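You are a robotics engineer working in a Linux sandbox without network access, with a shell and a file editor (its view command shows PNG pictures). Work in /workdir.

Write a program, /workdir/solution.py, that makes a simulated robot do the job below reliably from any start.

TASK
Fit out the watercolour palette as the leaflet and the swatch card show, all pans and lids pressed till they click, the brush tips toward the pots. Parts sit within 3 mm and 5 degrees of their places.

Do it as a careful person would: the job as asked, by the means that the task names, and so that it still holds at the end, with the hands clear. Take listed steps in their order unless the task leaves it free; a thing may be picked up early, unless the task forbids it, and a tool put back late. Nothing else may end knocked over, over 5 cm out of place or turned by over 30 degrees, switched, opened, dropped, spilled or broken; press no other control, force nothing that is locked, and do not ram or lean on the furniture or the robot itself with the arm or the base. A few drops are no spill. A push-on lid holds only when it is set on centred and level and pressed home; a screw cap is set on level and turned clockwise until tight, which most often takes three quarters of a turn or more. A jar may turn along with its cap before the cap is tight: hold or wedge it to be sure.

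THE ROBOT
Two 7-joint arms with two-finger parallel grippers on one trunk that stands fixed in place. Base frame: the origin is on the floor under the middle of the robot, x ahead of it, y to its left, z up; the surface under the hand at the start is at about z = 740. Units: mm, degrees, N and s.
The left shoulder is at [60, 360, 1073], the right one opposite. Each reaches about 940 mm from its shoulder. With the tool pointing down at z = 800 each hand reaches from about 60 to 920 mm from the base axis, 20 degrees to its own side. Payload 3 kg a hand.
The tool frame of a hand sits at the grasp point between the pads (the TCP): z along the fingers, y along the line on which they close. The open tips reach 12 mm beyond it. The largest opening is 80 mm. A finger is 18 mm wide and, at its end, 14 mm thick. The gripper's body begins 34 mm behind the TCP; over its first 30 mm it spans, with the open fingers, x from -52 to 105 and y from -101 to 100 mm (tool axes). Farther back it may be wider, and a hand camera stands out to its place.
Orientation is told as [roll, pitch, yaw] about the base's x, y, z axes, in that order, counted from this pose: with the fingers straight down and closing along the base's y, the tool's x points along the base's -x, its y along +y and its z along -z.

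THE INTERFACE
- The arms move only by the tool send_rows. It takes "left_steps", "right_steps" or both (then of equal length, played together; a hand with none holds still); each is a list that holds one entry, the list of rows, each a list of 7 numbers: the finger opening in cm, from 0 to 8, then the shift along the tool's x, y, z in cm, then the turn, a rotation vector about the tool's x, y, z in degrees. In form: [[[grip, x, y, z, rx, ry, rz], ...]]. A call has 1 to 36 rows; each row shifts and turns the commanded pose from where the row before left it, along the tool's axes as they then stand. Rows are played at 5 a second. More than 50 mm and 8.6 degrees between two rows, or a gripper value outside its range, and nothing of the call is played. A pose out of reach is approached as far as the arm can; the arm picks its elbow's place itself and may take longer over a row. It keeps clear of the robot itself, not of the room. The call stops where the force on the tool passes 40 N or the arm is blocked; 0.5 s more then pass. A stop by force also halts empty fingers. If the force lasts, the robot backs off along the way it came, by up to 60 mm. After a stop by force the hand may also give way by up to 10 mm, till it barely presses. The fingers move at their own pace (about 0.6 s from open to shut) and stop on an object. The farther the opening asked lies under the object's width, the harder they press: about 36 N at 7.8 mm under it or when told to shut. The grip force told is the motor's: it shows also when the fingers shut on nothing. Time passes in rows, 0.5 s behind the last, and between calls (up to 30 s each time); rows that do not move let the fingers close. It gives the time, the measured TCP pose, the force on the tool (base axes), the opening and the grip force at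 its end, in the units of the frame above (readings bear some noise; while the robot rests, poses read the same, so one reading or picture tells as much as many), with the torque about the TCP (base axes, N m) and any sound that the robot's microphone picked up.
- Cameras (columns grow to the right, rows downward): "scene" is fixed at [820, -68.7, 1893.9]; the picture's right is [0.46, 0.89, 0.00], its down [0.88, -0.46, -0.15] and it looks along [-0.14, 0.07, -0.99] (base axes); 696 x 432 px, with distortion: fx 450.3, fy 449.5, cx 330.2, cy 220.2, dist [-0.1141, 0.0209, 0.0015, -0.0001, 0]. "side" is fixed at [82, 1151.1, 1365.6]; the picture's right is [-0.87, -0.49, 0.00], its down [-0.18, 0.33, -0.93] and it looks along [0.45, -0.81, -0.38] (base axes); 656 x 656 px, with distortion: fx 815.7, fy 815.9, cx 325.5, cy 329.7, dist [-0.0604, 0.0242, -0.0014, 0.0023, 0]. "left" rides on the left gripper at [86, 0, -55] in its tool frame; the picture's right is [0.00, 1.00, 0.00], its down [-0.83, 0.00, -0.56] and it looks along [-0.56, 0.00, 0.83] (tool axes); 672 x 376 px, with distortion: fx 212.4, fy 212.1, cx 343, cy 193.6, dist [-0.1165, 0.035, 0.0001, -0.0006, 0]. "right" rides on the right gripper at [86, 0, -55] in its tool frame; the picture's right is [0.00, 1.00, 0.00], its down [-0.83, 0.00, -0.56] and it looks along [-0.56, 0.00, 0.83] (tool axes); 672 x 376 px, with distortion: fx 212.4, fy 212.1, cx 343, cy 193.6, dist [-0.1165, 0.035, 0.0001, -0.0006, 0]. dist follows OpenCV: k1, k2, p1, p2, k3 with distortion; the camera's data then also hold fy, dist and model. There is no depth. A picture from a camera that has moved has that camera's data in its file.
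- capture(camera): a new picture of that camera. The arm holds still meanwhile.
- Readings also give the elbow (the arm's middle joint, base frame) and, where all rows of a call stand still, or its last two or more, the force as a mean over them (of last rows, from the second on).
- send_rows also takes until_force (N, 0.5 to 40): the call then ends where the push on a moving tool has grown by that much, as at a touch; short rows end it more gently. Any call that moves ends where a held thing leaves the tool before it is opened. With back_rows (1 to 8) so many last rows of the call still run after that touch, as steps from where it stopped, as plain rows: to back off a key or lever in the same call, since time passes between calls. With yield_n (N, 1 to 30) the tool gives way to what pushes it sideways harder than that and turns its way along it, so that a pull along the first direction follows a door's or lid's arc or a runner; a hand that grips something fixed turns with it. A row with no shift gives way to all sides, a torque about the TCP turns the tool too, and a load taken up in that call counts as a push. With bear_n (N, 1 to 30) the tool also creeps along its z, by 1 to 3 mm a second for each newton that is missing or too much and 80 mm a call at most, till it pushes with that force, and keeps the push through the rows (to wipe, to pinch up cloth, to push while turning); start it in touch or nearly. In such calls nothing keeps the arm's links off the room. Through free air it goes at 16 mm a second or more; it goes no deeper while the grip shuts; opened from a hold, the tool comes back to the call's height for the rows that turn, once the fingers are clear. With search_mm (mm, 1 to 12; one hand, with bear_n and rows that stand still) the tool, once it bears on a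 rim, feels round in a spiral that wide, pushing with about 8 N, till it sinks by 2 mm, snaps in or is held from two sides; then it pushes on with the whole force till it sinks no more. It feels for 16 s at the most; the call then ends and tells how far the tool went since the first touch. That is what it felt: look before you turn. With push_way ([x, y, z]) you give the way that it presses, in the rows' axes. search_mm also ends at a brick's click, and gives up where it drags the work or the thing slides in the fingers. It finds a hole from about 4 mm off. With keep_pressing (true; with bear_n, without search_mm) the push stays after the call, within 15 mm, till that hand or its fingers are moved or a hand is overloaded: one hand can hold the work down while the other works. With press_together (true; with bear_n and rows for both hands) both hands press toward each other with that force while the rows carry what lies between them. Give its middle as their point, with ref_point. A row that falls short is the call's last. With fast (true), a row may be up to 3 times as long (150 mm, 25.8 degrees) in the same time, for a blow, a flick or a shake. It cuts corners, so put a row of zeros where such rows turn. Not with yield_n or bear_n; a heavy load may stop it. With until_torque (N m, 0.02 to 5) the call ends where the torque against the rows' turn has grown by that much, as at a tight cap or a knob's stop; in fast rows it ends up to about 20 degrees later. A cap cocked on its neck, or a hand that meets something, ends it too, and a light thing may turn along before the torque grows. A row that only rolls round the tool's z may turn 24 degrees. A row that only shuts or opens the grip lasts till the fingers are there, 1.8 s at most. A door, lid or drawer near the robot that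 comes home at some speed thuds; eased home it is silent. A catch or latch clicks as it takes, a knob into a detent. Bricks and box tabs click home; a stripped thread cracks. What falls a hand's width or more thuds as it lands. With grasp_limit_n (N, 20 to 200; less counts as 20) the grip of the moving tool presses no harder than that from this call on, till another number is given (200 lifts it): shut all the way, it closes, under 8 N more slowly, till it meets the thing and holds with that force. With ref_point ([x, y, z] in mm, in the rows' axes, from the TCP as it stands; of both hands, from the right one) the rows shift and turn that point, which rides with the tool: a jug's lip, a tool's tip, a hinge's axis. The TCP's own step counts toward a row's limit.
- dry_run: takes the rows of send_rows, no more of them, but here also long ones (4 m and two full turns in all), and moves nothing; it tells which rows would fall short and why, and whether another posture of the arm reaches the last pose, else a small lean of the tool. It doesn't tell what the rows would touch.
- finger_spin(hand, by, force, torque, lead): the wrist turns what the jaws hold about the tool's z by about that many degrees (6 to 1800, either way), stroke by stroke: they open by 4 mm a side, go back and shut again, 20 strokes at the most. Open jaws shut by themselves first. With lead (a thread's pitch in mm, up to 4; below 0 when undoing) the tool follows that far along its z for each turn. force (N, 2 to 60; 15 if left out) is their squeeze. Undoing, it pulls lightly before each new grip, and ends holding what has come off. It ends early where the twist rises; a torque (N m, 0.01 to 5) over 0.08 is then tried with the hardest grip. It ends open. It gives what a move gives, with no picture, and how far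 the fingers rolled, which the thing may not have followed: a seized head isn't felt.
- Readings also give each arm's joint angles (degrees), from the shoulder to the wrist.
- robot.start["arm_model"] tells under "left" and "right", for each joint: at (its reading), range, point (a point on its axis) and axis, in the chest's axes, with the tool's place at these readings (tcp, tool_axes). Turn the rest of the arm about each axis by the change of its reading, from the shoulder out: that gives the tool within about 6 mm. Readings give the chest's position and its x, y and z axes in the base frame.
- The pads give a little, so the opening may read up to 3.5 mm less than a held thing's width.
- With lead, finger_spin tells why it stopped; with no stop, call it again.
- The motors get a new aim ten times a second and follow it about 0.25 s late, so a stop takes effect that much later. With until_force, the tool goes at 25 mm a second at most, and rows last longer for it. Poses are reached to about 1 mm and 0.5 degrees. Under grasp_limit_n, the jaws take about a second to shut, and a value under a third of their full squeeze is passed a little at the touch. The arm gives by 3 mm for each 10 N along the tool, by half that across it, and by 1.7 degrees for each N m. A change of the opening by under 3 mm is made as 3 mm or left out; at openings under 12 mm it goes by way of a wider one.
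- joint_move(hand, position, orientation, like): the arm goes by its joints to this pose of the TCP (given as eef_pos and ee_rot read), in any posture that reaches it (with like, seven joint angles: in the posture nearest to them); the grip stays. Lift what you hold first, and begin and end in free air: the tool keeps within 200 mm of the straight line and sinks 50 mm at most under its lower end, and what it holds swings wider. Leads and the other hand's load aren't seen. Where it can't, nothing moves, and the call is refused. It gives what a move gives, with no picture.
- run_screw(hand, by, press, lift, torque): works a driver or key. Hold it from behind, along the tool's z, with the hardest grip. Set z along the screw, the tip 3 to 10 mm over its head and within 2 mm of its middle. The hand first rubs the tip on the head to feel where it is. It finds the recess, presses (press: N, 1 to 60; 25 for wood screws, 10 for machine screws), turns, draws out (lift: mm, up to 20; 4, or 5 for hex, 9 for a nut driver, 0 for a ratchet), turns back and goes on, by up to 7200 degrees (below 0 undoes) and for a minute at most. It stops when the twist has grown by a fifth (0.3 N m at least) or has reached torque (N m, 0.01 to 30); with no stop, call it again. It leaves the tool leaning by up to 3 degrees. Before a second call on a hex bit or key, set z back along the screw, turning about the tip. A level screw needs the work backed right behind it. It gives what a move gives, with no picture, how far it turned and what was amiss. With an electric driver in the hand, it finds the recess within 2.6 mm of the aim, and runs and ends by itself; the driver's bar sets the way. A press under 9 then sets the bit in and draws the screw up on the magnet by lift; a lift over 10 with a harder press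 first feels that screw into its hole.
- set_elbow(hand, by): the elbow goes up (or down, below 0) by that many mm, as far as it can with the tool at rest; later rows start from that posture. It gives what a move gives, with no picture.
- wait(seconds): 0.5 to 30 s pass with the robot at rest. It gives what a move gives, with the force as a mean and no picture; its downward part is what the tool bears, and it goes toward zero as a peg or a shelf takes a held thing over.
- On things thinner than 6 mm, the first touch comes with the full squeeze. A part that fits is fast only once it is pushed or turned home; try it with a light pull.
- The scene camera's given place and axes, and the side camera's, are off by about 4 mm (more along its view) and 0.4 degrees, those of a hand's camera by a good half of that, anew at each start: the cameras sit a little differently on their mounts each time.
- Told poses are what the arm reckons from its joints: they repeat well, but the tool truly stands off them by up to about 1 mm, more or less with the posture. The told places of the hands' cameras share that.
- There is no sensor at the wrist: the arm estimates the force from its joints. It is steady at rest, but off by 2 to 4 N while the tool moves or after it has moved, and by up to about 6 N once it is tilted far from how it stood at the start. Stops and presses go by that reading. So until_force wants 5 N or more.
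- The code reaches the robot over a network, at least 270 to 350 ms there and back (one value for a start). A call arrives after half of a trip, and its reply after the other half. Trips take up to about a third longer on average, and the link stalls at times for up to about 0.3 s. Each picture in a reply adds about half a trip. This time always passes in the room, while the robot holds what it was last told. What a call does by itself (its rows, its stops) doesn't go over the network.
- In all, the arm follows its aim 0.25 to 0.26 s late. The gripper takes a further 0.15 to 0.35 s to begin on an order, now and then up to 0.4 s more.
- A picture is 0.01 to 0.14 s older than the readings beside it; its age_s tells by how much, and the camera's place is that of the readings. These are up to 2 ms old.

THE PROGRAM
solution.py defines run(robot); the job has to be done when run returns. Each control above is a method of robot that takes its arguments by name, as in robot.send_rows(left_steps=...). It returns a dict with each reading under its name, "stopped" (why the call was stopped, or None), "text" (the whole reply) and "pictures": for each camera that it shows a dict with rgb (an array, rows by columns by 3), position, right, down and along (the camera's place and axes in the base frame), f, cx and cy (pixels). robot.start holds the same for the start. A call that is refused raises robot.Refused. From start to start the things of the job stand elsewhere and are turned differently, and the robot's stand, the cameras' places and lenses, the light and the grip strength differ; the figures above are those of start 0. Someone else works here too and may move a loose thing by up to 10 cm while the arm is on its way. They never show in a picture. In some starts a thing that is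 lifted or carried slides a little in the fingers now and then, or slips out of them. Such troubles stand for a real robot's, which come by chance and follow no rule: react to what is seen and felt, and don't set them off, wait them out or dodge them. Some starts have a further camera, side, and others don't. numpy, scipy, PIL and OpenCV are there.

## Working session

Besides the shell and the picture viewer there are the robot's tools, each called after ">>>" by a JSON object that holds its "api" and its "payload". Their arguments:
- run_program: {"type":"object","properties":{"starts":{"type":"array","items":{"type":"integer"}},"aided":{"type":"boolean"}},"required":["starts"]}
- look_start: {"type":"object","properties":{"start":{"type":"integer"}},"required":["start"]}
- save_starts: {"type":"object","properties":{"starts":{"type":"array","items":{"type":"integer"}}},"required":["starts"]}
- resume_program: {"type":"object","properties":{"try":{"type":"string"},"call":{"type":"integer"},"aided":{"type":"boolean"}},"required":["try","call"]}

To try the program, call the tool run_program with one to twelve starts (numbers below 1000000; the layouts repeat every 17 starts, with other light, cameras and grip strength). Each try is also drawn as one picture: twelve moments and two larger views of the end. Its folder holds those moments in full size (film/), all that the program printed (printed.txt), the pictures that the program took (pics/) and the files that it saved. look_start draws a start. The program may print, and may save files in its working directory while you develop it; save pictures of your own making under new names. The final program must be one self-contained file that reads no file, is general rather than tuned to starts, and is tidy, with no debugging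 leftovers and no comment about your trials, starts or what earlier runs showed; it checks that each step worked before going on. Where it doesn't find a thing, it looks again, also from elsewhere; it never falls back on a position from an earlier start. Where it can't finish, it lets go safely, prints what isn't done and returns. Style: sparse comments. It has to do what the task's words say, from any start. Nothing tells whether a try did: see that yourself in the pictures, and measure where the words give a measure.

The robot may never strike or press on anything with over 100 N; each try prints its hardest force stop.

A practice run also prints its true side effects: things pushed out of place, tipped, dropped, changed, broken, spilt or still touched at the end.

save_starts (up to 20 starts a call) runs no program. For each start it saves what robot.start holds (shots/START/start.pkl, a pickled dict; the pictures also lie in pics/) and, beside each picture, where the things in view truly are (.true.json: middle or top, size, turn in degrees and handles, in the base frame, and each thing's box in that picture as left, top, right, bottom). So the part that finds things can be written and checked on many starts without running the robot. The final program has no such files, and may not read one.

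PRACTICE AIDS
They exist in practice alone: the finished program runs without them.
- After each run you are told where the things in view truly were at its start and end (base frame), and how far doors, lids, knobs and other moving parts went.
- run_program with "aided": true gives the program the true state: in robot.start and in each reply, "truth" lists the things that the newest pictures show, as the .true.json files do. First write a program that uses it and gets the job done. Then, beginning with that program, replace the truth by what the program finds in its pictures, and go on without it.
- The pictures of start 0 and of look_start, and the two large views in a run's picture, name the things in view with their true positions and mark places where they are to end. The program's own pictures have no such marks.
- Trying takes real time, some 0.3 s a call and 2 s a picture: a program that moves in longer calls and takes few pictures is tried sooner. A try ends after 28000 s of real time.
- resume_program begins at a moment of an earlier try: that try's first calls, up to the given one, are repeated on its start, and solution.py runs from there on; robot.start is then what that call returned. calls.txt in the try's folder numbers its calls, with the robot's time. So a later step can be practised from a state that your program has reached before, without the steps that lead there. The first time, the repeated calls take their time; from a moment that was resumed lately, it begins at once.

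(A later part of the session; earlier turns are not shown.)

```bash
cd /workdir; cat src/4_find.py src/5_arms.py src/6_room.py
```

```text
LOW, HIGH = (290, -630), (1000, 630)


def turned_support(plan, outline, yaw):
    return plan.support(outline[:, :3] @ turn(yaw).T, outline[:, 3:6] @ turn(yaw).T)


def best_turn(scores, yaws):
    best, which = None, None
    for yaw, score in zip(yaws, scores):
        best, which = (score, np.full(score.shape, yaw, np.float32)) if best is None else (np.maximum(best, score), np.where(score > best, yaw, which))
    return best, which


def peaks(score, least, apart, most):
    score = np.array(score, np.float32)
    cells = []
    while len(cells) < most and score.max() > least:
        cells.append(np.unravel_index(score.argmax(), score.shape))
        cv2.circle(score, (int(cells[-1][1]), int(cells[-1][0])), apart, least - 1, -1)
    return cells


def find_palette(views):
    plan = Map(views, LOW, HIGH, TABLE + PLATE + 1, 3.0)
    yaws = np.arange(0, 180, 2.0)
    plate = rectangle(0, 0, 0, 286, 181, 3)
    score, yaw = best_turn((turned_support(plan, plate, a) for a in yaws), yaws)
    fits = [fit(views, PALETTE, pose_at(*plan.grid[cell][:2], TABLE, yaw[cell] + half), (5, 5, 0, 2, 0, 0), (3, 3, 1.2))
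            for cell in peaks(score, 0.1, 10, 2) for half in (0, 180)]
    return max(fits, key=lambda f: f[1], default=(None, 0))


def contrast_pairs(name):
    """Pairs of points in a stand's face, the first paler than the second: those above each other, those side by side."""
    width, length = STANDS[name]
    above = [((y, up + 6 * way), (y, up - 8 * way)) for y in np.linspace(-0.46, 0.46, 9) * width for up, way in ((0, 1), (length, -1))]
    beside = [((s * (width / 2 - 5), up), (s * (width / 2 + 8), up)) for s in (-1, 1) for up in np.linspace(0.1, 0.9, 6) * length]
    if name == 'card':
        swatches = {c: (37.8 * (2.5 - i % 6), 104 - 61 * (i // 6)) for i, c in enumerate(COLOURS)}
        above += [((y, up + 27 * way), (y, up + 12 * way)) for y, up in swatches.values() for way in (-1, 1)]
        beside += 2 * [(swatches[a], swatches[b]) for a, b in (('pink', 'red'), ('pink', 'purple'), ('beige', 'green'),
                                                              ('beige', 'brown'), ('grey', 'brown'), ('grey', 'black'))]
    return [pairs[..., :1] * [0, 1, 0] + pairs[..., 1:] * SLOPE + 2 * UP for pairs in (np.array(above), np.array(beside))]


def find_stand(views, name):
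    step, rim = 5.0, 56
    xs, ys = np.arange(700 - step * rim, 1080 + step * rim, step), np.arange(-500 - step * rim, 700 + step * rim, step)
    groups = contrast_pairs(name)
    whites = [np.where(v.free, cv2.GaussianBlur(v.log.min(2), (0, 0), 0.8), np.nan) for v in views]
    layers = {}
    for z in np.unique(np.vstack(groups)[..., 2]):
        grid = np.stack(np.meshgrid(xs, ys, [TABLE + z], indexing='ij'), -1)[:, :, 0]
        pixels = [v.project(grid) for v in views]
        layers[z] = np.stack([np.where(v.sees(p), v.pick(w, p), np.nan) for v, w, p in zip(views, whites, pixels)])

    def seen(point):
        i, j = np.rint(point[:2] / step).astype(int) + rim
        return layers[point[2]][:, i:i + len(xs) - 2 * rim, j:j + len(ys) - 2 * rim]

    def contrast(yaw):
        means = [np.mean([np.nansum(np.clip(seen(a) - seen(b), -0.12, 0.12), 0) for a, b in pairs @ turn(yaw).T], 0) for pairs in groups]
        return np.min(means, 0) + np.mean(means, 0) / 2

    yaws = np.arange(-40, 41, 2.0)
    score, yaw = best_turn(map(contrast, yaws), yaws)
    outline = polygon(stand_corners(*STANDS[name]), 6, 0, 1)
    by_hand = [v for v in views if v.hand]
    fits = [fit(by_hand, outline, pose_at(xs[i + rim], ys[j + rim], TABLE, yaw[i, j]), (5, 5, 0, 2, 0, 0), (9, 12, 2))
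            for i, j in peaks(score, 0, 8, 6)]
    return max(fits, key=lambda f: f[1], default=(None, 0))


def nearest_views(views, place, count):
    seeing = [v for v in views if v.sees(v.project(np.array([[place]]))).all()]
    return sorted(seeing, key=lambda v: -v.sharpness(place))[:count]


def closed_support(plan, pieces, yaw=0.0):
    """High only where every piece of an outline has its edge."""
    supports = np.stack([turned_support(plan, piece, yaw) for piece in pieces])
    return (supports.min(0) + supports.mean(0)) / 2


def brush_support(plan, yaw):
    """Two long edges that lead to a tip browner than what is round it."""
    brown = plan.colour[..., 0] - plan.colour[..., 2]
    tip, *others = (plan.mean(brown, box(range(start, start + 15, 2), (y,), (0,)) @ turn(yaw).T)
                    for start, y in ((83, 0), (83, 11), (83, -11), (59, 0)))
    sides = closed_support(plan, [edge((-65, y, 0), (95, y, 0), 2) for y in (-5, 5)], yaw)
    return np.minimum(sides, 2 * (tip - np.max(others, 0)))


def candidates(views, kind, low, high, foot):
    plan = Map(views, low, high, foot + (5 if kind is BRUSH else kind.height), 2.0 if kind is BRUSH else 1.0)
    if kind is BRUSH:
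        yaws = np.arange(0, 360, 4.0)
        scores = (brush_support(plan, yaw) for yaw in yaws)
    elif kind is PAN:
        corners = [(-9.4, -14.4, 0), (9.4, -14.4, 0), (9.4, 14.4, 0), (-9.4, 14.4, 0)]
        yaws = np.arange(0, 180, 7.5)
        scores = (closed_support(plan, [edge(corners[i - 1], corners[i], 1) for i in range(4)], yaw) for yaw in yaws)
    else:
        yaws, scores = [0.0], [closed_support(plan, np.split(circle(0, 0, 0, 22.3 if kind is LID else 19, 120), 4))]
    score, yaw = best_turn(scores, yaws)
    return [(pose_at(*plan.grid[cell][:2], foot, yaw[cell]), score[cell]) for cell in peaks(score, 0.08, 10, 60 if kind is PAN else 12)]


def note_colour(part, view):
    """Weighs the part's tint against each colour, allowing for shade and for colours washed out by the sun."""
    patch, around = (view.project(placed(points, part.pose)) for points in (part.kind.patch, part.kind.around))
    patch, around = patch[view.sees(patch)], around[view.sees(around)]
    if len(patch) < 12 or len(around) < 8:
        return
    colour, table = np.median(view.pick(view.image, patch), 0), view.pick(view.log, around)
    uneven, glare = table.mean(1).std(), np.clip((colour.max() - 150) / 80, 0, 1)
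    tints, wash = np.array([TINTS[c] for c in part.kind.places])[:, None], np.geomspace(0.1, 1.4, 30)[:, None]
    off = np.log(colour + 14) - np.median(table, 0) - wash * (tints + 0.5 * (1 - wash) * (tints.max(2, keepdims=True) > 0.3))
    misfit = (3 * off.var(2) / (0.05 + 0.15 * uneven + 0.04 * glare) ** 2 + 2 * np.log1p((off.mean(2) / (0.1 + uneven)) ** 2)
              + (np.log(wash[:, 0]) / (0.2 + 0.8 * glare)) ** 2)
    part.looks.append((min(view.sharpness(part.pose[:3]), 1.0), 3 * np.log1p(misfit.min(1) / 3)))


def overlap(part, other):
    return cv2.intersectConvexConvex(*(cv2.convexHull(p.hull()[:, :2].astype(np.float32)) for p in (part, other)))[0]


def sightings(views, kind, low, high, foot):
    """What looks like a part of this kind, each with how sure that is, the surest first."""
    found = []
    for pose, support in candidates(views, kind, low, high, foot):
        near = nearest_views(views, pose[:3], 4)
        if near:
            turning = {PAN: 5, BRUSH: 2}.get(kind, 0)
            pose, share = fit(near, kind.outline, pose, (2, 2, 0, turning, 0, 0), (8 if kind is BRUSH else 3, 3, turning / 2))
            part = Part(kind, pose)
            for view in near:
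                note_colour(part, view)
            if part.looks:
                found.append((support + share - 0.04 * part.misfits().min(), part))
                part.dbg = np.round([support, share, part.misfits().min()], 2)  #D
    return sorted(found, key=lambda f: -f[0])


class Trouble(Exception):
    """A step did not go as planned."""


def side_of(hand):
    return 1 if hand == 'left' else -1


def shoulder(hand):
    return np.array([60.0, 360.0 * side_of(hand), 1073.0])


def parked(hand):
    return np.array([600.0, 540.0 * side_of(hand), 920.0, 0.0, 0.0, 0.0])


def raised(stance, by):
    return stance + (0, 0, by, 0, 0, 0)


def mid_yaw(hand, stance):
    """The yaw at which the last joint stands in the middle of its range. A stance is the TCP's place, yaw, lean and roll."""
    x, y, _ = stance[:3] - shoulder(hand)
    return np.degrees(np.arctan2(y, x)) - 45 * side_of(hand)


def unwound(hand, stance):
    middle = mid_yaw(hand, stance)
    return np.array([*stance[:3], middle + wrap(stance[3] - middle), *stance[4:]])


def strain(hand, stance):
    """How near a stance is to the limits of the arm; infinite beyond them."""
    flange = stance[:3] - 210 * tool_axes(*stance[3:])[:, 2]
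    out = flange - shoulder(hand)
    stretch = np.hypot(np.hypot(*out[:2]) - 88, out[2])
    twist = abs(wrap(stance[3] - mid_yaw(hand, flange)))
    if not 235 < stretch < 704 or twist > 154:
        return np.inf
    return max(stretch - 670, 0) / 8 + max(twist - 120, 0) / 15


class Arms:
    """Moves the hands through stances in the calibrated frame, and keeps track of what they were last told."""

    def __init__(self, robot):
        self.robot, self.reading = robot, robot.start
        self.mounts = {hand: np.zeros(9) for hand in HANDS}
        self.slack = {hand: np.zeros(3) for hand in HANDS}
        self.aims = {hand: self.told(hand) for hand in HANDS}
        self.openings = {hand: min(self.width(hand), 80.0) for hand in HANDS}
        self.clicked = False

    def told(self, hand):
        axes = Rotation.from_euler('xyz', self.reading[f'{hand}_ee_rot'], degrees=True).as_matrix() @ DOWN
        return self.reading[f'{hand}_eef_pos'] + self.slack[hand], axes

    def tool(self, hand):
        place, axes = self.told(hand)
        return place + self.mounts[hand][6:], axes

    def stance(self, hand, aimed=False):
        place, axes = self.aims[hand] if aimed else self.told(hand)
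        angles = Rotation.from_matrix(axes @ DOWN).as_euler('ZYX', degrees=True) * (1, -1, 1)
        return unwound(hand, np.array([*(place + self.mounts[hand][6:]), *angles]))

    def width(self, hand):
        return float(self.reading[f'{hand}_width'])

    def picture(self, camera):
        return self.robot.capture(camera=camera)['pictures'][camera]

    def view(self, hand, picture=None, wider=0.0):
        """The camera's told place is steadier than the tool's, so the tool's is taken from it."""
        picture = picture or self.picture(hand)
        place, axes = self.told(hand)
        self.slack[hand] = self.slack[hand] + picture['position'] - axes @ CAMERA - place
        note('      slack', hand, picture.get('call'), self.slack[hand], 'aim off', self.told(hand)[0] - self.aims[hand][0])  #D
        self.aims[hand] = self.told(hand)
        return View(picture, self.mounts[hand], hand, self.tool(hand), self.width(hand) + wider)

    def play(self, hand, rows, **options):
        for first in range(0, len(rows), 36):
            steps = [[self.openings[hand] / 10, *map(float, row)] for row in rows[first:first + 36]]
            try:
                self.reading = self.robot.send_rows(**{f'{hand}_steps': [steps]}, **options)
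            except self.robot.Refused as refusal:
                raise Trouble(str(refusal)) from None
            heard = ' '.join(line for line in self.reading['text'].split('\n') if line.startswith('heard'))
            self.clicked = 'snap' in heard or self.clicked and 'pop' not in heard
            note_call(self, hand, options)  #D
            stopped = self.reading['stopped']
            if stopped:
                self.aims[hand] = self.told(hand)
                if 'search_mm' not in options or 'left the tool' in stopped:
                    raise Trouble(stopped)

    def move(self, hand, goal, pace=45.0, **options):
        goal = unwound(hand, goal)
        for _ in range(2):
            start = self.stance(hand, aimed=True)
            count = int(max(np.linalg.norm(goal[:3] - start[:3]) / pace, np.linalg.norm(goal[3:] - start[3:]) / 7.8)) + 1
            (place, axes), rows = self.aims[hand], []
            for stance in np.linspace(start, goal, count + 1)[1:]:
                next_place, next_axes = stance[:3] - self.mounts[hand][6:], tool_axes(*stance[3:])
                rows.append([*(axes.T @ (next_place - place) / 10), *turn_between(axes, next_axes)])
                place, axes = next_place, next_axes
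            self.play(hand, rows + [np.zeros(6)], **options)
            reached, turned = self.aims[hand] = self.told(hand)
            miss, twist = reached - place, turn_between(axes, turned)
            note('      move', hand, goal, 'miss', miss, twist)  #D
            if np.linalg.norm(miss) < 4 and np.linalg.norm(twist) < 3:
                self.aims[hand] = place + miss / 3, axes @ rotation(twist / 3)
                return
        raise Trouble('the hand fell short')

    def reach(self, hand, goal, pace=45.0):
        if np.abs(unwound(hand, goal) - self.stance(hand, aimed=True)).max() > 1:
            self.move(hand, goal, pace)

    def rise(self, hand, z, pace=25.0):
        stance = self.stance(hand, aimed=True)
        self.reach(hand, raised(stance, z - stance[2]), pace)

    def twisted(self, hand):
        """The upper arm creeps round over many moves, and would end at the shoulder's limits."""
        return abs(self.reading[f'{hand}_joint angles'][2]) > 45

    def straighten(self, hand):
        """For a parked arm."""
        like = [18 * side_of(hand), 15, 0, 123, 0, 42, 18 * side_of(hand)]
        try:
            self.reading = self.robot.joint_move(hand=hand, position=parked(hand)[:3].tolist(), orientation=[0, 0, 0], like=like)
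        except self.robot.Refused as refusal:
            print(f'the {hand} arm stays as it is: {refusal}')
        note('straightened', hand, self.reading[f'{hand}_joint angles'])  #D
        self.aims[hand] = self.told(hand)

    def grip(self, hand, opening):
        self.openings[hand] = opening
        self.play(hand, np.zeros((3, 6)))
        if np.linalg.norm(self.aims[hand][0] - self.told(hand)[0]) > 1.5:
            self.aims[hand] = self.told(hand)

    def bear(self, hand, force, **options):
        """Creeps straight down, or eases up, till the hand pushes with that force."""
        way = [float(c) for c in -self.told(hand)[1][2]]
        self.play(hand, np.zeros((8, 6)), bear_n=force, push_way=way, **(options or {'yield_n': 2}))
        self.aims[hand] = self.told(hand)
        note('      bear', force, options, self.stance(hand), self.reading[f'{hand}_contact_force'], self.clicked)  #D

def hand_points(opening):
    """The underside of a hand, in its tool frame."""
    points = [box(np.linspace(-32, 32, 5), np.linspace(-101, 101, 15), (-34,)), box((-32, 32), (-101, -50, 50, 101), (-110,)),
              box((70, 88, 106), (-18, 0, 18), (-40, -90)), box((-52,), (-20, 0, 20), (-45, -110)), rings(-150, 65), rings(-260, 65)]
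    for side in (-1, 1):
        points += [box(np.linspace(-half, half, 4), side * (opening / 2 + np.array(out)), (z,))
                   for half, out, z in ((9, (0, 7, 14), 12.7), (11, (16, 22), -10), (12, (16, 28), -21))]
    return np.vstack(points)


def block(pose, x, y, half_x, half_y, top, radius=0.0):
    """An upright prism with round corners, in the axes of a pose."""
    return (*(turn(pose[3]) @ (x, y, 0) + pose[:3])[:2], pose[3], half_x, half_y, radius, pose[2] + top)


def part_block(part):
    low, high = part.kind.body.min(0), part.kind.body.max(0)
    top = part.hull()[:, 2].max() - part.pose[2]
    if part.kind in (POT, LID):
        return block(part.pose, 0, 0, 0, 0, top, high[0])
    return block(part.pose, (low[0] + high[0]) / 2, 0, (high[0] - low[0]) / 2, high[1], top)


def palette_blocks(pose):
    return ([block(pose, 0, 0, 145, 92, PLATE), block(pose, -48.5, 25.5, 83, 46, WALL)]
            + [block(pose, u, v, 0, 0, RING, 24) for u, v in RINGS.values()]
            + [block(pose, u + along, v, 5, 9, CLIP) for u, v in CLIPS.values() for along in (-41, 41)])


def rest_blocks(brush):
    return [block(brush, 3, 0, 55, 12, 6 - REST)] + [block(brush, along, 0, 6, 9, 8) for along in (-41, 41)]


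def stand_blocks(pose, width, length):
    depth = length * SLOPE[0]
    return [block(pose, (x + depth) / 2 + 20, 0, (depth - x) / 2 + 20, width / 2, min(x + 5, depth) / np.tan(0.5) + 4, 3)
            for x in np.arange(0, depth, 5)]


def gaps(points, blocks):
    """For each point and block, how far the point lies beside the block, and how far above it."""
    dx, dy = points[:, :1] - blocks[:, 0], points[:, 1:2] - blocks[:, 1]
    c, s = np.cos(np.radians(blocks[:, 2])), np.sin(np.radians(blocks[:, 2]))
    beside = np.hypot(np.maximum(np.abs(dx * c + dy * s) - blocks[:, 3], 0), np.maximum(np.abs(dy * c - dx * s) - blocks[:, 4], 0))
    return beside - blocks[:, 5], points[:, 2:] - blocks[:, 6]


def at_stance(points, stance):
    return points @ tool_axes(*stance[3:]).T + stance[:3]


def awkwardness(hand, stance, opening, blocks, least=1.0):
    """Grows as the arm nears its limits and the hand nears other things; infinite where it cannot stand so."""
    cost = strain(hand, stance)
    if cost < np.inf:
        beside, above = gaps(at_stance(hand_points(opening), stance), blocks)
        room = np.maximum(beside, 2.5 * above + 1.5).min(0)
        cost += (np.clip(least + 8 - room, 0, None) ** 2).sum() / 12 if room.min() > least else np.inf
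    return cost


def drawn_in(hand, stance, radius):
    out = stance[:2] - shoulder(hand)[:2]
    return np.array([*(shoulder(hand)[:2] + out * min(1, radius / np.linalg.norm(out))), *stance[2:]])


def best_way(hand, start, goal, points, blocks):
    """The stances of a level way from over start to over goal, in reach and just high enough for the points to clear everything."""
    ways = []
    for radius, detour in ((np.inf, 0), (680, 20), (600, 30), (520, 40)):
        corners = [start, drawn_in(hand, start, radius), drawn_in(hand, goal, radius), goal]
        counts = [2 + int(max(np.linalg.norm(step[:2]) / 15, abs(step[3:]).max() / 6)) for step in np.diff(corners, axis=0)]
        stances = np.vstack([np.linspace(a, b, count) for a, b, count in zip(corners, corners[1:], counts)])
        height = goal[2]
        for stance in stances:
            beside, above = gaps(at_stance(points, stance), blocks)
            height = max(height, stance[2] + 8 - above[beside < 14].min())
        stances[:, 2] = height
        beyond = sum(strain(hand, stance) == np.inf for stance in stances)
        ways.append((height + detour + 100 * beyond, [raised(corner, height - corner[2]) for corner in corners]))
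    return min(ways, key=lambda way: way[0])[1]


def look_stance(place, distance, yaw, lean):
    """Puts a place a little under the middle of the hand camera's picture, clear of the fingers."""
    axes = tool_axes(yaw, lean, 0)
    return np.array([*(place - axes @ (CAMERA + distance * np.array([-0.45, 0, 0.89]))), yaw, lean, 0])


@dataclass
class Grasp:
    hand: str
    turn: float       # the tool's yaw less the part's
    lean: float
    roll: float       # only for a brush, which may turn about its axis on the way
    width: float
    goal: np.ndarray = None    # the pose that it is carried to

    def resembles(self, other):
        return (self.hand, self.lean, self.roll) == (other.hand, other.lean, other.roll) and abs(wrap(self.turn - other.turn)) < 40

    def stance(self, kind, pose):
        axes = tool_axes(pose[3] + self.turn, self.lean, self.roll)
        touch = (max(kind.grip - kind.height, -10) + 12.7) / 2
        height = max(pose[2] + kind.grip, TABLE + 14.4) + 9 * abs(axes[2, 0]) - 12.7 * (1 + axes[2, 2])
        return np.array([*(pose[:2] - touch * axes[:2, 2]), height, pose[3] + self.turn, self.lean, self.roll])


def grasps(part, blocks, leans, crosswise=False):
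    """Each way to take a part where it lies, with its cost. Crosswise lets in those with which it cannot be put in its place."""
    kind, found = part.kind, []
    turns = range(0, 360, 15 if kind in (POT, LID) else 90 if crosswise and kind is PAN else 180)
    for hand, turned, lean, roll in product(HANDS, turns, leans, (0, 8, -8, 16, -16) if kind is BRUSH else (0,)):
        grasp = Grasp(hand, turned, lean, roll, 2 * kind.body[:, 0 if kind is PAN and turned % 180 else 1].max())
        cost = awkwardness(hand, grasp.stance(kind, part.pose), grasp.width + OPEN, blocks) + (abs(lean) + abs(roll)) / 3
        if cost < np.inf and not any(grasp.resembles(other) for other in part.barred):
            found.append((cost, grasp))
    return sorted(found, key=lambda f: f[0])


def straight_move(part, goal, middle, blocks, leans):
    """The best grasp that serves both to take a part and to put it in its place, if there is one."""
    kind, takes, best = part.kind, grasps(part, blocks, leans), (np.inf, None)
    for hand, lean in sorted({(grasp.hand, grasp.lean) for _, grasp in takes}):
        puts = {}
        for yaw in range(0, 360, min(kind.period, 180)):
            put = Grasp(hand, yaw, lean, 0, 2 * kind.body[:, 1].max())
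            stance = put.stance(kind, goal)
            aside = np.linalg.norm((at_stance(CAMERA, stance) - middle)[:2])
            puts[yaw] = awkwardness(hand, stance, put.width + kind.release, blocks) + aside / 40, unwound(hand, stance)[3]
        for (cost, grasp), (yaw, (more, ending)) in product(takes, puts.items()):
            if (grasp.hand, grasp.lean) == (hand, lean) and (yaw - grasp.turn) % kind.period == 0:
                cost += more + abs(ending - unwound(hand, grasp.stance(kind, part.pose))[3]) / 90
                if cost < best[0]:
                    best = cost, replace(grasp, goal=goal + np.array([0, 0, 0, yaw - grasp.turn, 0, 0]))
    return best[1]


def free_spots(kind, grasp, near, blocks):
    """Poses on the bare table in which this grasp can leave a part, the nearest first."""
    places = box(range(400, 741, 30), range(-420, 421, 30), (TABLE,))
    room = gaps(places, blocks[1:])[0].min(1)
    for i in np.argsort(np.linalg.norm(places - near[:3], axis=1) - np.minimum(room, 70)):
        for turned in (0, 30, -30, 60, -60, 90, -90, 135, -135, 180) if room[i] > 38 else ():
            pose = pose_at(*places[i], near[3] + turned)
            if (gaps(placed(kind.outline[::5, :3], pose), blocks[1:])[0].min() > 18
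                    and awkwardness(grasp.hand, replace(grasp, roll=0).stance(kind, pose), grasp.width + OPEN, blocks) < 5):
                yield pose


def plan_move(part, goal, middle, blocks):
    """A grasp that brings a part to its place, or else to a spot from which another grasp does."""
    for leans in ((0, 10, -10, 20) if part.kind is BRUSH else (0,), (10, 20)):
        grasp = None if part.astray else straight_move(part, goal, middle, blocks, leans)
        if grasp:
            return grasp
        halfway = np.array([*(part.pose[:3] + goal[:3]) / 2, part.pose[3]])
        for _, grasp in grasps(part, blocks, (0, 10, 20, -10, -20, -35), crosswise=True)[:4]:
            for spot in islice(free_spots(part.kind, grasp, halfway, blocks), 150):
                if straight_move(Part(part.kind, spot), goal, middle, blocks, leans):
                    return replace(grasp, goal=spot)
    return None
```

```bash
cd /workdir; cat src/7_bench.py src/8_job.py
```

```text
class Bench:
    """What is known of the table, and the ways to learn more."""

    def __init__(self, robot):
        self.arms = Arms(robot)
        self.palette, self.stands, self.parts = None, [], []
        self.fixtures = [block(pose_at(0, 0), 0, 0, 5000, 5000, 0)]
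        self.palette_moved, self.leads = False, []

    def blocks(self, *but):
        palette = [] if self.palette is None else palette_blocks(self.palette)
        return np.array(self.fixtures + palette + [part_block(p) for p in self.parts if p not in but])

    def blocks_in_flight(self, *but):
        """Allows for a pot anywhere, as things get moved."""
        return np.vstack([self.blocks(*but), block(pose_at(0, 0), 0, 0, 5000, 5000, POT.height)])

    def park(self, hand):
        self.fly(hand, parked(hand))
        if self.arms.twisted(hand):
            self.arms.straighten(hand)

    def travel(self, hand, goal, load=None):
        """Goes up, over and down; load is the part in the hand. The other hand gets out of the way first."""
        for each in HANDS:
            if np.linalg.norm(self.arms.stance(each) - parked(each)) > 20 if each != hand else self.arms.twisted(hand) and not load:
                self.park(each)
        self.fly(hand, goal, load)

    def fly(self, hand, goal, load=None):
        arms = self.arms
        start, goal = arms.stance(hand, aimed=True), unwound(hand, goal)
        points = hand_points(max(arms.openings[hand], arms.width(hand)))
        if load:
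            place, axes = arms.tool(hand)
            points = np.vstack([points, (placed(load.kind.outline[::4, :3] * (1, 1, 0), load.pose) - place) @ axes])
        way = best_way(hand, start, goal, points, self.blocks_in_flight(load))
        if way[0][2] > start[2]:
            arms.reach(hand, way[0], 25)
        for corner, before in zip(way[1:], way):
            if np.abs(corner - before).max() > 1:
                arms.move(hand, corner, 35 if load else 48)
        arms.reach(hand, goal, 25)

    def look_at(self, place, distance, yaw, hands=HANDS):
        """A view of a place from as steeply above, and from as near to that yaw, as a hand can get."""
        blocks, options = self.blocks_in_flight(), []
        for hand, turned, lean, farther in product(hands, range(-150, 181, 30), (-20, -5, 10, 25), (0, 50)):
            stance = look_stance(np.array([*place[:2], TABLE + 12]), distance + farther, yaw + turned, lean)
            cost = awkwardness(hand, stance, 80, blocks, 10) + abs(turned) / 30 + lean / 5 + farther / 20
            options.append((cost + abs(place[1] - self.arms.stance(hand)[1]) / 300, hand, stance))
        cost, hand, stance = min(options, key=lambda o: o[0])
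        if cost == np.inf:
            return []
        self.travel(hand, stance)
        return [self.arms.view(hand)]

    def look_round(self, place, distance):
        return [view for yaw in (-60, 60) for view in self.look_at(place, distance, yaw)]

    def survey(self):
        arms = self.arms
        first = [arms.view(hand, arms.robot.start['pictures'][hand]) for hand in HANDS]
        views = []
        for hand in HANDS:
            arms.openings[hand] = 80.0
            for x, y in ((480, 130), (630, 130), (630, 390), (480, 390)):
                self.travel(hand, np.array([x, y * side_of(hand), 920, 0, -15, 0]))
                views.append(arms.view(hand))
        self.park(hand)
        scene = View(arms.picture('scene'), np.zeros(9))
        self.palette, share = find_palette(views)
        note('palette', self.palette, share)  #D
        if share < 0.2:
            raise Trouble('the palette is not to be seen')
        self.calibrate(views, first)
        for name, size in STANDS.items():
            pose, share = find_stand([scene] + first + views, name)
            note(name, pose, share)  #D
            if share < 0.25:
                raise Trouble(f'the {name} is not to be seen')
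            self.stands.append(placed(stand_corners(*size), pose))
            self.fixtures += stand_blocks(pose, *size)
            self.hide([scene] + first + views, palette=False)
        for hand in HANDS:
            for yaw in (70, -90, -170):
                views += self.look_at(self.palette, 200, yaw * side_of(hand), (hand,))
        self.calibrate(views)
        for y in (-460, -240, -20, 200, 420):
            views += self.look_at((790, y), 240, 90 if y < 0 else -90)
        self.take_in(self.hide(views), LOW, HIGH)
        self.note_rest()
        self.search_all()

    def calibrate(self, views, others=()):
        self.palette, self.arms.mounts = calibrate(views, self.palette, self.arms.mounts)
        for view in (*views, *others):
            view.remount(self.arms.mounts[view.hand])
        note('calibrated', self.palette, *self.arms.mounts.values())  #D

    def home(self, part, palette=None):
        palette = self.palette if palette is None else palette
        return pose_at(*placed((*part.kind.places[part.colour], part.kind.seat), palette), palette[3])

    def refit_palette(self, views, search=None):
        """Returns its pose in these views, with the height and tilt that take up their errors."""
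        pose, share = fit(views, PALETTE, self.palette, (2, 2, 1, 1, 0.1, 0.1), search)
        note('    palette', [v.call for v in views], pose, round(share, 2))  #D
        self.palette_moved = share < 0.25
        if self.palette_moved:
            raise Trouble('the palette is not where it was')
        self.palette = pose_at(*pose[:2], TABLE, pose[3])
        for part in self.parts:
            if part.done:
                part.pose = self.home(part)
        return pose

    def locate_palette(self):
        views = self.look_round(self.palette, 260)
        pose, share = find_palette(views)
        note('palette again', pose, share)  #D
        if share > 0.2:
            self.palette = pose_at(*pose[:3], self.palette[3] + wrap(pose[3] - self.palette[3], 180))
        self.refit_palette(views, (3, 3, 1))

    def hide(self, views, palette=True):
        for view in views:
            for corners in self.stands + palette * [placed(box((-145, 145), (-92, 92), (0, PLATE)), self.palette)]:
                view.cover(corners)
        return views

    def of_kind(self, kind):
        return [part for part in self.parts if part.kind is kind]

    def find(self, kind, colour):
        return next((part for part in self.of_kind(kind) if part.colour == colour), None)

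    def lacking(self, kind):
        return len(kind.places) - len(self.of_kind(kind))

    def take_in(self, views, low, high, feet=(0,)):
        """Adds the parts that are lacking from what these views show, with their feet so high over a piece of the table."""
        for least in (0.85, 0.3):
            for kind in filter(self.lacking, (BRUSH, POT, LID, PAN)):
                heights = TABLE + np.array([*feet, REST] if kind is BRUSH else feet)
                found = [f for z in heights for f in sightings(self.beside(views, z), kind, low, high, z) if f[0] > least]
                for sureness, part in sorted(found, key=lambda f: -f[0])[:15]:
                    if self.lacking(kind) and not self.clashes(part):
                        note('  seen', kind.name, part.pose[:4], round(float(sureness), 2), part.dbg, self.lacking(kind))  #D
                        if sureness > 0.85 and not part.astray or self.inspect(part) and not self.clashes(part):
                            self.parts.append(part)
                self.assign(kind)

    def clashes(self, part):
        return any(overlap(part, other) > 20 and other.hull()[:, 2].max() > part.pose[2] + 9 for other in self.parts)

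    def beside(self, views, foot, *but):
        """The views without the known parts that stand higher than that foot."""
        hulls = [part.hull() for part in self.parts if part not in but]
        return [view.without([hull for hull in hulls if hull[:, 2].max() > foot + 9]) for view in views]

    def note_rest(self):
        brushes = [part.pose for part in self.of_kind(BRUSH) if part.pose[2] > TABLE]
        for pose in brushes + [np.array([*np.mean(brushes, 0)[:3], *brushes[0][3:]])] if brushes else ():
            self.fixtures += rest_blocks(pose)

    def confirm(self, part, views, search):
        """Fits a part anew; tells whether the pictures bear it out."""
        turning = 0 if part.kind in (POT, LID) else 4
        views = self.beside(views, part.pose[2], part)
        loose = part.astray and len(views) > 1
        pose, share = fit(views, part.kind.outline, part.pose, (2, 2, 4 * loose, turning, 8 * loose, 8 * loose), (search, search, turning))
        note('    confirm', part.name, [v.call for v in views], pose, 'moved', (pose - part.pose)[:4], round(share, 2))  #D
        if share < 0.3:
            return False
        part.pose = pose
        for view in views:
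            note_colour(part, view)
        return True

    def inspect(self, part):
        """Two close looks from different sides."""
        part.inspected = True
        views = self.look_round(part.pose, 150)
        return bool(views) and self.confirm(part, views, 4)

    def assign(self, kind):
        """Gives the loose parts of a kind the colours that fit best all in all; returns the table of misfits."""
        parts = [part for part in self.of_kind(kind) if not part.done]
        taken = [part.colour for part in self.of_kind(kind) if part.done]
        costs = np.array([part.misfits() for part in parts]).reshape(len(parts), len(kind.places)) + [1e3 * (c in taken) for c in kind.places]
        for i, j in zip(*linear_sum_assignment(costs)):
            parts[i].colour = list(kind.places)[j]
        return parts, costs

    def settle_colours(self, kind):
        """Looks closely at each part whose colour could be swapped for another's at little cost."""
        while True:
            parts, costs = self.assign(kind)
            rows, columns = linear_sum_assignment(costs)
            doubts = []
            for i, j in zip(rows, columns):
                barred = costs.copy()
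                barred[i, j] = 1e3
                doubts.append(barred[linear_sum_assignment(barred)].sum() - costs[rows, columns].sum())
            if min(doubts, default=9) < 4: note('  colours', [(p.colour, round(float(c), 1), round(float(d), 1)) for p, c, d in zip(parts, costs[rows, columns], doubts) if d < 4])  #D
            unsure = [part for part, margin in zip(parts, doubts) if margin < 3 and not part.inspected]
            if not unsure:
                return
            if not self.inspect(unsure[0]):
                self.lose(unsure[0], 'is not where it was')

    def lose(self, part, how):
        self.parts.remove(part)
        self.leads.append(part.pose[:2])
        raise Trouble(f'the {part.name} {how}')

    def search(self):
        """Looks for the parts that are lacking: round where they were last, on the palette, and all over the table."""
        if self.leads or self.palette_moved:
            self.locate_palette()
        for place in self.leads:
            self.take_in(self.hide(self.look_round(place, 240)), np.maximum(place - 230, LOW), np.minimum(place + 230, HIGH))
            if any(map(self.lacking, KINDS)) and np.linalg.norm(place - self.palette[:2]) < 300:
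                self.take_in(self.look_round(self.palette, 200), self.palette[:2] - 190, self.palette[:2] + 190, (11.5, 17, 23))
        if self.leads:
            self.search_all()
        self.leads = []

    def search_all(self):
        for yaw in (60, -60):
            if any(map(self.lacking, KINDS)):
                places = [(x, y) for y in (-450, -150, 150, 450) for x in (420, 610, 800)]
                self.take_in(self.hide([view for place in places for view in self.look_at(place, 230, yaw)]), LOW, HIGH)


class Job(Bench):
    """Brings the parts to their places."""

    def __init__(self, robot):
        super().__init__(robot)
        self.held = self.grasp = self.offset = self.origin = None
        self.sights, self.middles = 0, {hand: [0.0] for hand in HANDS}

    def pick(self, part, grasp):
        arms, hand, kind, colour = self.arms, grasp.hand, part.kind, part.colour
        part.barred.append(grasp)
        self.travel(hand, raised(grasp.stance(kind, part.pose), 85))
        if not self.confirm(part, [arms.view(hand)], 5):
            self.lose(part, 'is not where it was')
        self.assign(kind)
        if part.colour != colour:
            part.barred.clear()
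            raise Trouble(f'the {colour} {kind.name} is of another colour')
        stance = unwound(hand, grasp.stance(kind, part.pose))
        arms.grip(hand, grasp.width + OPEN)
        arms.move(hand, raised(stance, max(TABLE + POT.height + 20 - stance[2], 30)))
        arms.move(hand, stance, 10, until_force=12)
        if np.abs((stance - arms.stance(hand))[:4] / (1.5, 1.5, 0.7, 2)).max() > 1:
            arms.move(hand, stance)
        part.barred.clear()
        self.held, self.grasp, self.sights = part, grasp, 0
        self.origin = None if part.astray else part.pose
        place, axes = arms.tool(hand)
        self.offset = (part.pose[:3] + UP * kind.height / 2 - place) @ axes * (1, 0, 1)
        self.grasp_firmly()
        note('    gripped', arms.width(hand), arms.reading[f'{hand}_finger_force'], 'offset', self.offset)  #D
        if grasp.goal[2] > TABLE:
            self.look_past()

    def grasp_firmly(self):
        arms, hand, part = self.arms, self.grasp.hand, self.held
        arms.grip(hand, 0)
        if abs(arms.width(hand) - self.grasp.width + 1) > 2.5:
            part.pose, self.held = self.held_pose(), None
            if arms.width(hand) > 3:
                arms.grip(hand, min(arms.width(hand) + 8, 80))
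            self.lose(part, 'is not in the hand')

    def held_pose(self):
        place, axes = self.arms.tool(self.grasp.hand)
        foot = place + axes @ self.offset - UP * self.held.kind.height / 2
        return pose_at(*foot, self.arms.stance(self.grasp.hand)[3] - self.grasp.turn)

    def holding_at(self, pose, foot):
        """The stance in which the held part stands over a pose, with its foot at that height."""
        angles = pose[3] + self.grasp.turn, self.grasp.lean, 0.0
        middle = np.array([*pose[:2], foot + self.held.kind.height / 2])
        return np.array([*(middle - tool_axes(*angles) @ self.offset), *angles])

    def carry(self, pose, foot):
        self.held.pose = self.held_pose()
        self.travel(self.grasp.hand, self.holding_at(pose, foot), self.held)

    def look_past(self):
        """A view past the held part. It also tells where that lies in the hand, and how far it has slid down."""
        hand, part = self.grasp.hand, self.held
        view = self.arms.view(hand, wider=8)
        part.pose, axes = self.held_pose(), self.arms.tool(hand)[1]
        pose, share = fit([view], part.kind.outline, part.pose, (1.5, 1.5, 0, 0, 0, 0), (5, 5, 0))
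        shift = (pose[:3] - part.pose[:3]) @ axes
        note('    in hand', view.call, shift, round(share, 2))  #D
        if share > 0.25 and abs(shift[1]) < 1.5:
            self.middles[hand].append(self.offset[1] + shift[1])
            self.offset[1] = np.mean(self.middles[hand])
            if part.kind is BRUSH or abs(shift[0]) < (1.4 if self.sights else 3):
                self.sights += 1
                self.offset[0] += shift[0] / self.sights
            elif shift[0] > 0:
                ray = view.origin - part.pose[:3] - UP * part.kind.height
                self.offset -= axes[2] * shift[0] * ray[2] / np.linalg.norm(ray[:2])
                note('    SLID', self.offset)  #D
        part.pose = self.held_pose()
        return view.without([part.hull()])

    def aim(self, views):
        """Where the held part is to go, by these views. A lid goes by its pot, which has some play in the ring."""
        part = self.held
        goal = self.home(part, self.refit_palette(self.beside(views, TABLE, part), (4, 4, 1) if len(views) == 1 else None))
        goal[3] += part.kind.period * round(wrap(self.grasp.goal[3] - goal[3]) / part.kind.period)
        if part.kind is LID:
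            views = self.beside(views, TABLE, part, self.find(POT, part.colour))
            pot, share = fit(views, POT.outline[POT.outline[:, 2] > 0], raised(goal, POT.seat - LID.seat), (0.7, 0.7, 0, 0, 0, 0))
            note('    pot', (pot - goal)[:2] @ turn(self.arms.stance(self.grasp.hand)[3])[:2, :2], round(share, 2))  #D
            if share > 0.25:
                goal[:2] = pot[:2]
        return goal

    def seat(self):
        """Lowers the held part into its place."""
        arms, hand, kind = self.arms, self.grasp.hand, self.held.kind
        self.carry(self.grasp.goal, TABLE + max(47, kind.rim + 25))
        views, floor = [self.look_past()], TABLE + kind.seat
        lowest_miss = floor + 0.65 * (kind.rim - kind.seat)
        for _ in range(3):
            arms.move(hand, self.holding_at(self.aim(views), TABLE + kind.rim + (12 if kind is LID else 5)), 15)
            views = [views[0], self.look_past()]
            goal = self.aim(views)
            arms.move(hand, self.holding_at(goal, TABLE + kind.rim + 1.5), 15)
            arms.clicked = False
            arms.bear(hand, 7)
            note('    first', self.held.name, 'off', (self.held_pose() - goal)[:3] @ turn(arms.stance(hand)[3]), round(self.held_pose()[2] - floor, 2))  #D
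            if self.held_pose()[2] > lowest_miss and not arms.clicked:
                arms.bear(hand, 10, search_mm=3)
                note('    searched', (self.held_pose() - goal)[:3] @ turn(arms.stance(hand)[3]), round(self.held_pose()[2] - floor, 2))  #D
            if self.held_pose()[2] < lowest_miss or arms.clicked:
                return
            arms.bear(hand, EASED)
            arms.rise(hand, self.holding_at(goal, TABLE + kind.rim + 12)[2])
        raise Trouble(f'the {self.held.name} does not go in')

    def put_in(self):
        arms, hand, part, kind = self.arms, self.grasp.hand, self.held, self.held.kind
        self.seat()
        if not arms.clicked:
            arms.bear(hand, kind.press)
        note('    pressed', part.name, arms.clicked, round(self.held_pose()[2] - TABLE - kind.seat, 2))  #D
        try:
            self.let_go(kind.release)
        finally:
            part.done = arms.clicked
        if kind.clicks and not arms.clicked:
            self.press(part)
        part.done = arms.clicked or not kind.clicks
        if kind is BRUSH: arms.rise(hand, arms.stance(hand)[2] + 30); self.review([arms.view(hand)], [part])  #D

    def press(self, part):
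        """Presses a part home with the shut fingertips."""
        arms, hand = self.arms, self.grasp.hand
        stance = self.grasp.stance(part.kind, part.pose)
        stance[2] = part.pose[2] + part.kind.height + 18
        arms.grip(hand, 0)
        arms.move(hand, stance)
        for force in (20, 30):
            if not arms.clicked:
                arms.bear(hand, force)
        arms.bear(hand, EASED)
        arms.rise(hand, stance[2] + 25)

    def let_go(self, wider):
        arms, hand, part = self.arms, self.grasp.hand, self.held
        arms.bear(hand, EASED)
        part.pose, self.held = self.held_pose(), None
        arms.grip(hand, self.grasp.width + wider)
        arms.rise(hand, part.pose[2] + part.kind.height + 35, 15)

    def set_down(self, spots):
        """Leaves the held part on the first of these spots that turns out to be free."""
        arms, hand, part = self.arms, self.grasp.hand, self.held
        for spot in spots:
            self.carry(spot, TABLE + 47)
            arms.move(hand, self.holding_at(spot, spot[2] + 8), 10, until_force=12)
            arms.bear(hand, 6)
            if self.held_pose()[2] < spot[2] + 8:
                self.let_go(OPEN)
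                part.pose[2] = spot[2]
                return
            arms.bear(hand, EASED)
        raise Trouble(f'there is no room for the {part.name}')

    def free_hand(self):
        part = self.held
        self.grasp_firmly()
        origin, self.origin = self.origin, None
        spots = islice(free_spots(part.kind, self.grasp, self.held_pose(), self.blocks(part)), 0, 90, 30)
        self.set_down(chain([] if origin is None else [origin], spots))

    def step(self, part):
        """One move of a part toward its place."""
        beneath = self.find(POT, part.colour) if part.kind is LID else None
        grasp = plan_move(part, self.home(part), self.palette[:3], self.blocks(part, beneath))
        note('STEP', part.name, self.arms.reading['clock'], grasp and (grasp.hand, grasp.turn, grasp.lean, grasp.roll, grasp.goal[:4]))  #D
        if grasp is None:
            part.barred.clear()
            raise Trouble(f'there is no way to take the {part.name}')
        self.pick(part, grasp)
        if grasp.goal[2] > TABLE:
            self.put_in()
        else:
            self.set_down([grasp.goal])

    def is_done(self, kind, colour):
        return any(part.done and part.colour == colour for part in self.of_kind(kind))

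    def bring(self, kind, colour):
        for _ in range(10):
            try:
                if self.held:
                    self.free_hand()
                self.search()
                self.settle_colours(kind)
                part = self.find(kind, colour)
                if part is None or part.done or kind is LID and not self.is_done(POT, colour):
                    return
                self.step(part)
            except Trouble as trouble:
                note('TROUBLE', self.arms.robot.n, trouble)  #D
                print(f'{colour} {kind.name}: {trouble}')

    def review(self, views, parts):
        palette = fit(views, PALETTE, self.palette, (2, 2, 1, 1, 0.1, 0.1))[0]
        for part in parts:
            home = self.home(part, palette) - part.kind.clicks * np.eye(6)[2]
            pose, share = fit(views, part.kind.outline, home, (2, 2, 0, 1, 0, 0), (4, 4, 0))
            note('    review', part.name, [v.call for v in views], (pose - home)[:3] @ turn(home[3]), round((pose - home)[3], 2), round(share, 2))  #D

    def fit_out(self):
        self.survey()
        for kind in KINDS:
            for colour in kind.places:
                self.bring(kind, colour)
        self.review(self.look_round(self.palette, 190), [part for part in self.parts if part.done])
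        for hand in HANDS:
            self.park(hand)


def run(robot):
    robot = recorded(robot)  #D
    job = Job(robot)
    job.fit_out()
    note('END', [p.name for p in job.parts if not p.done], len(job.parts), job.arms.reading['clock'])  #D
```

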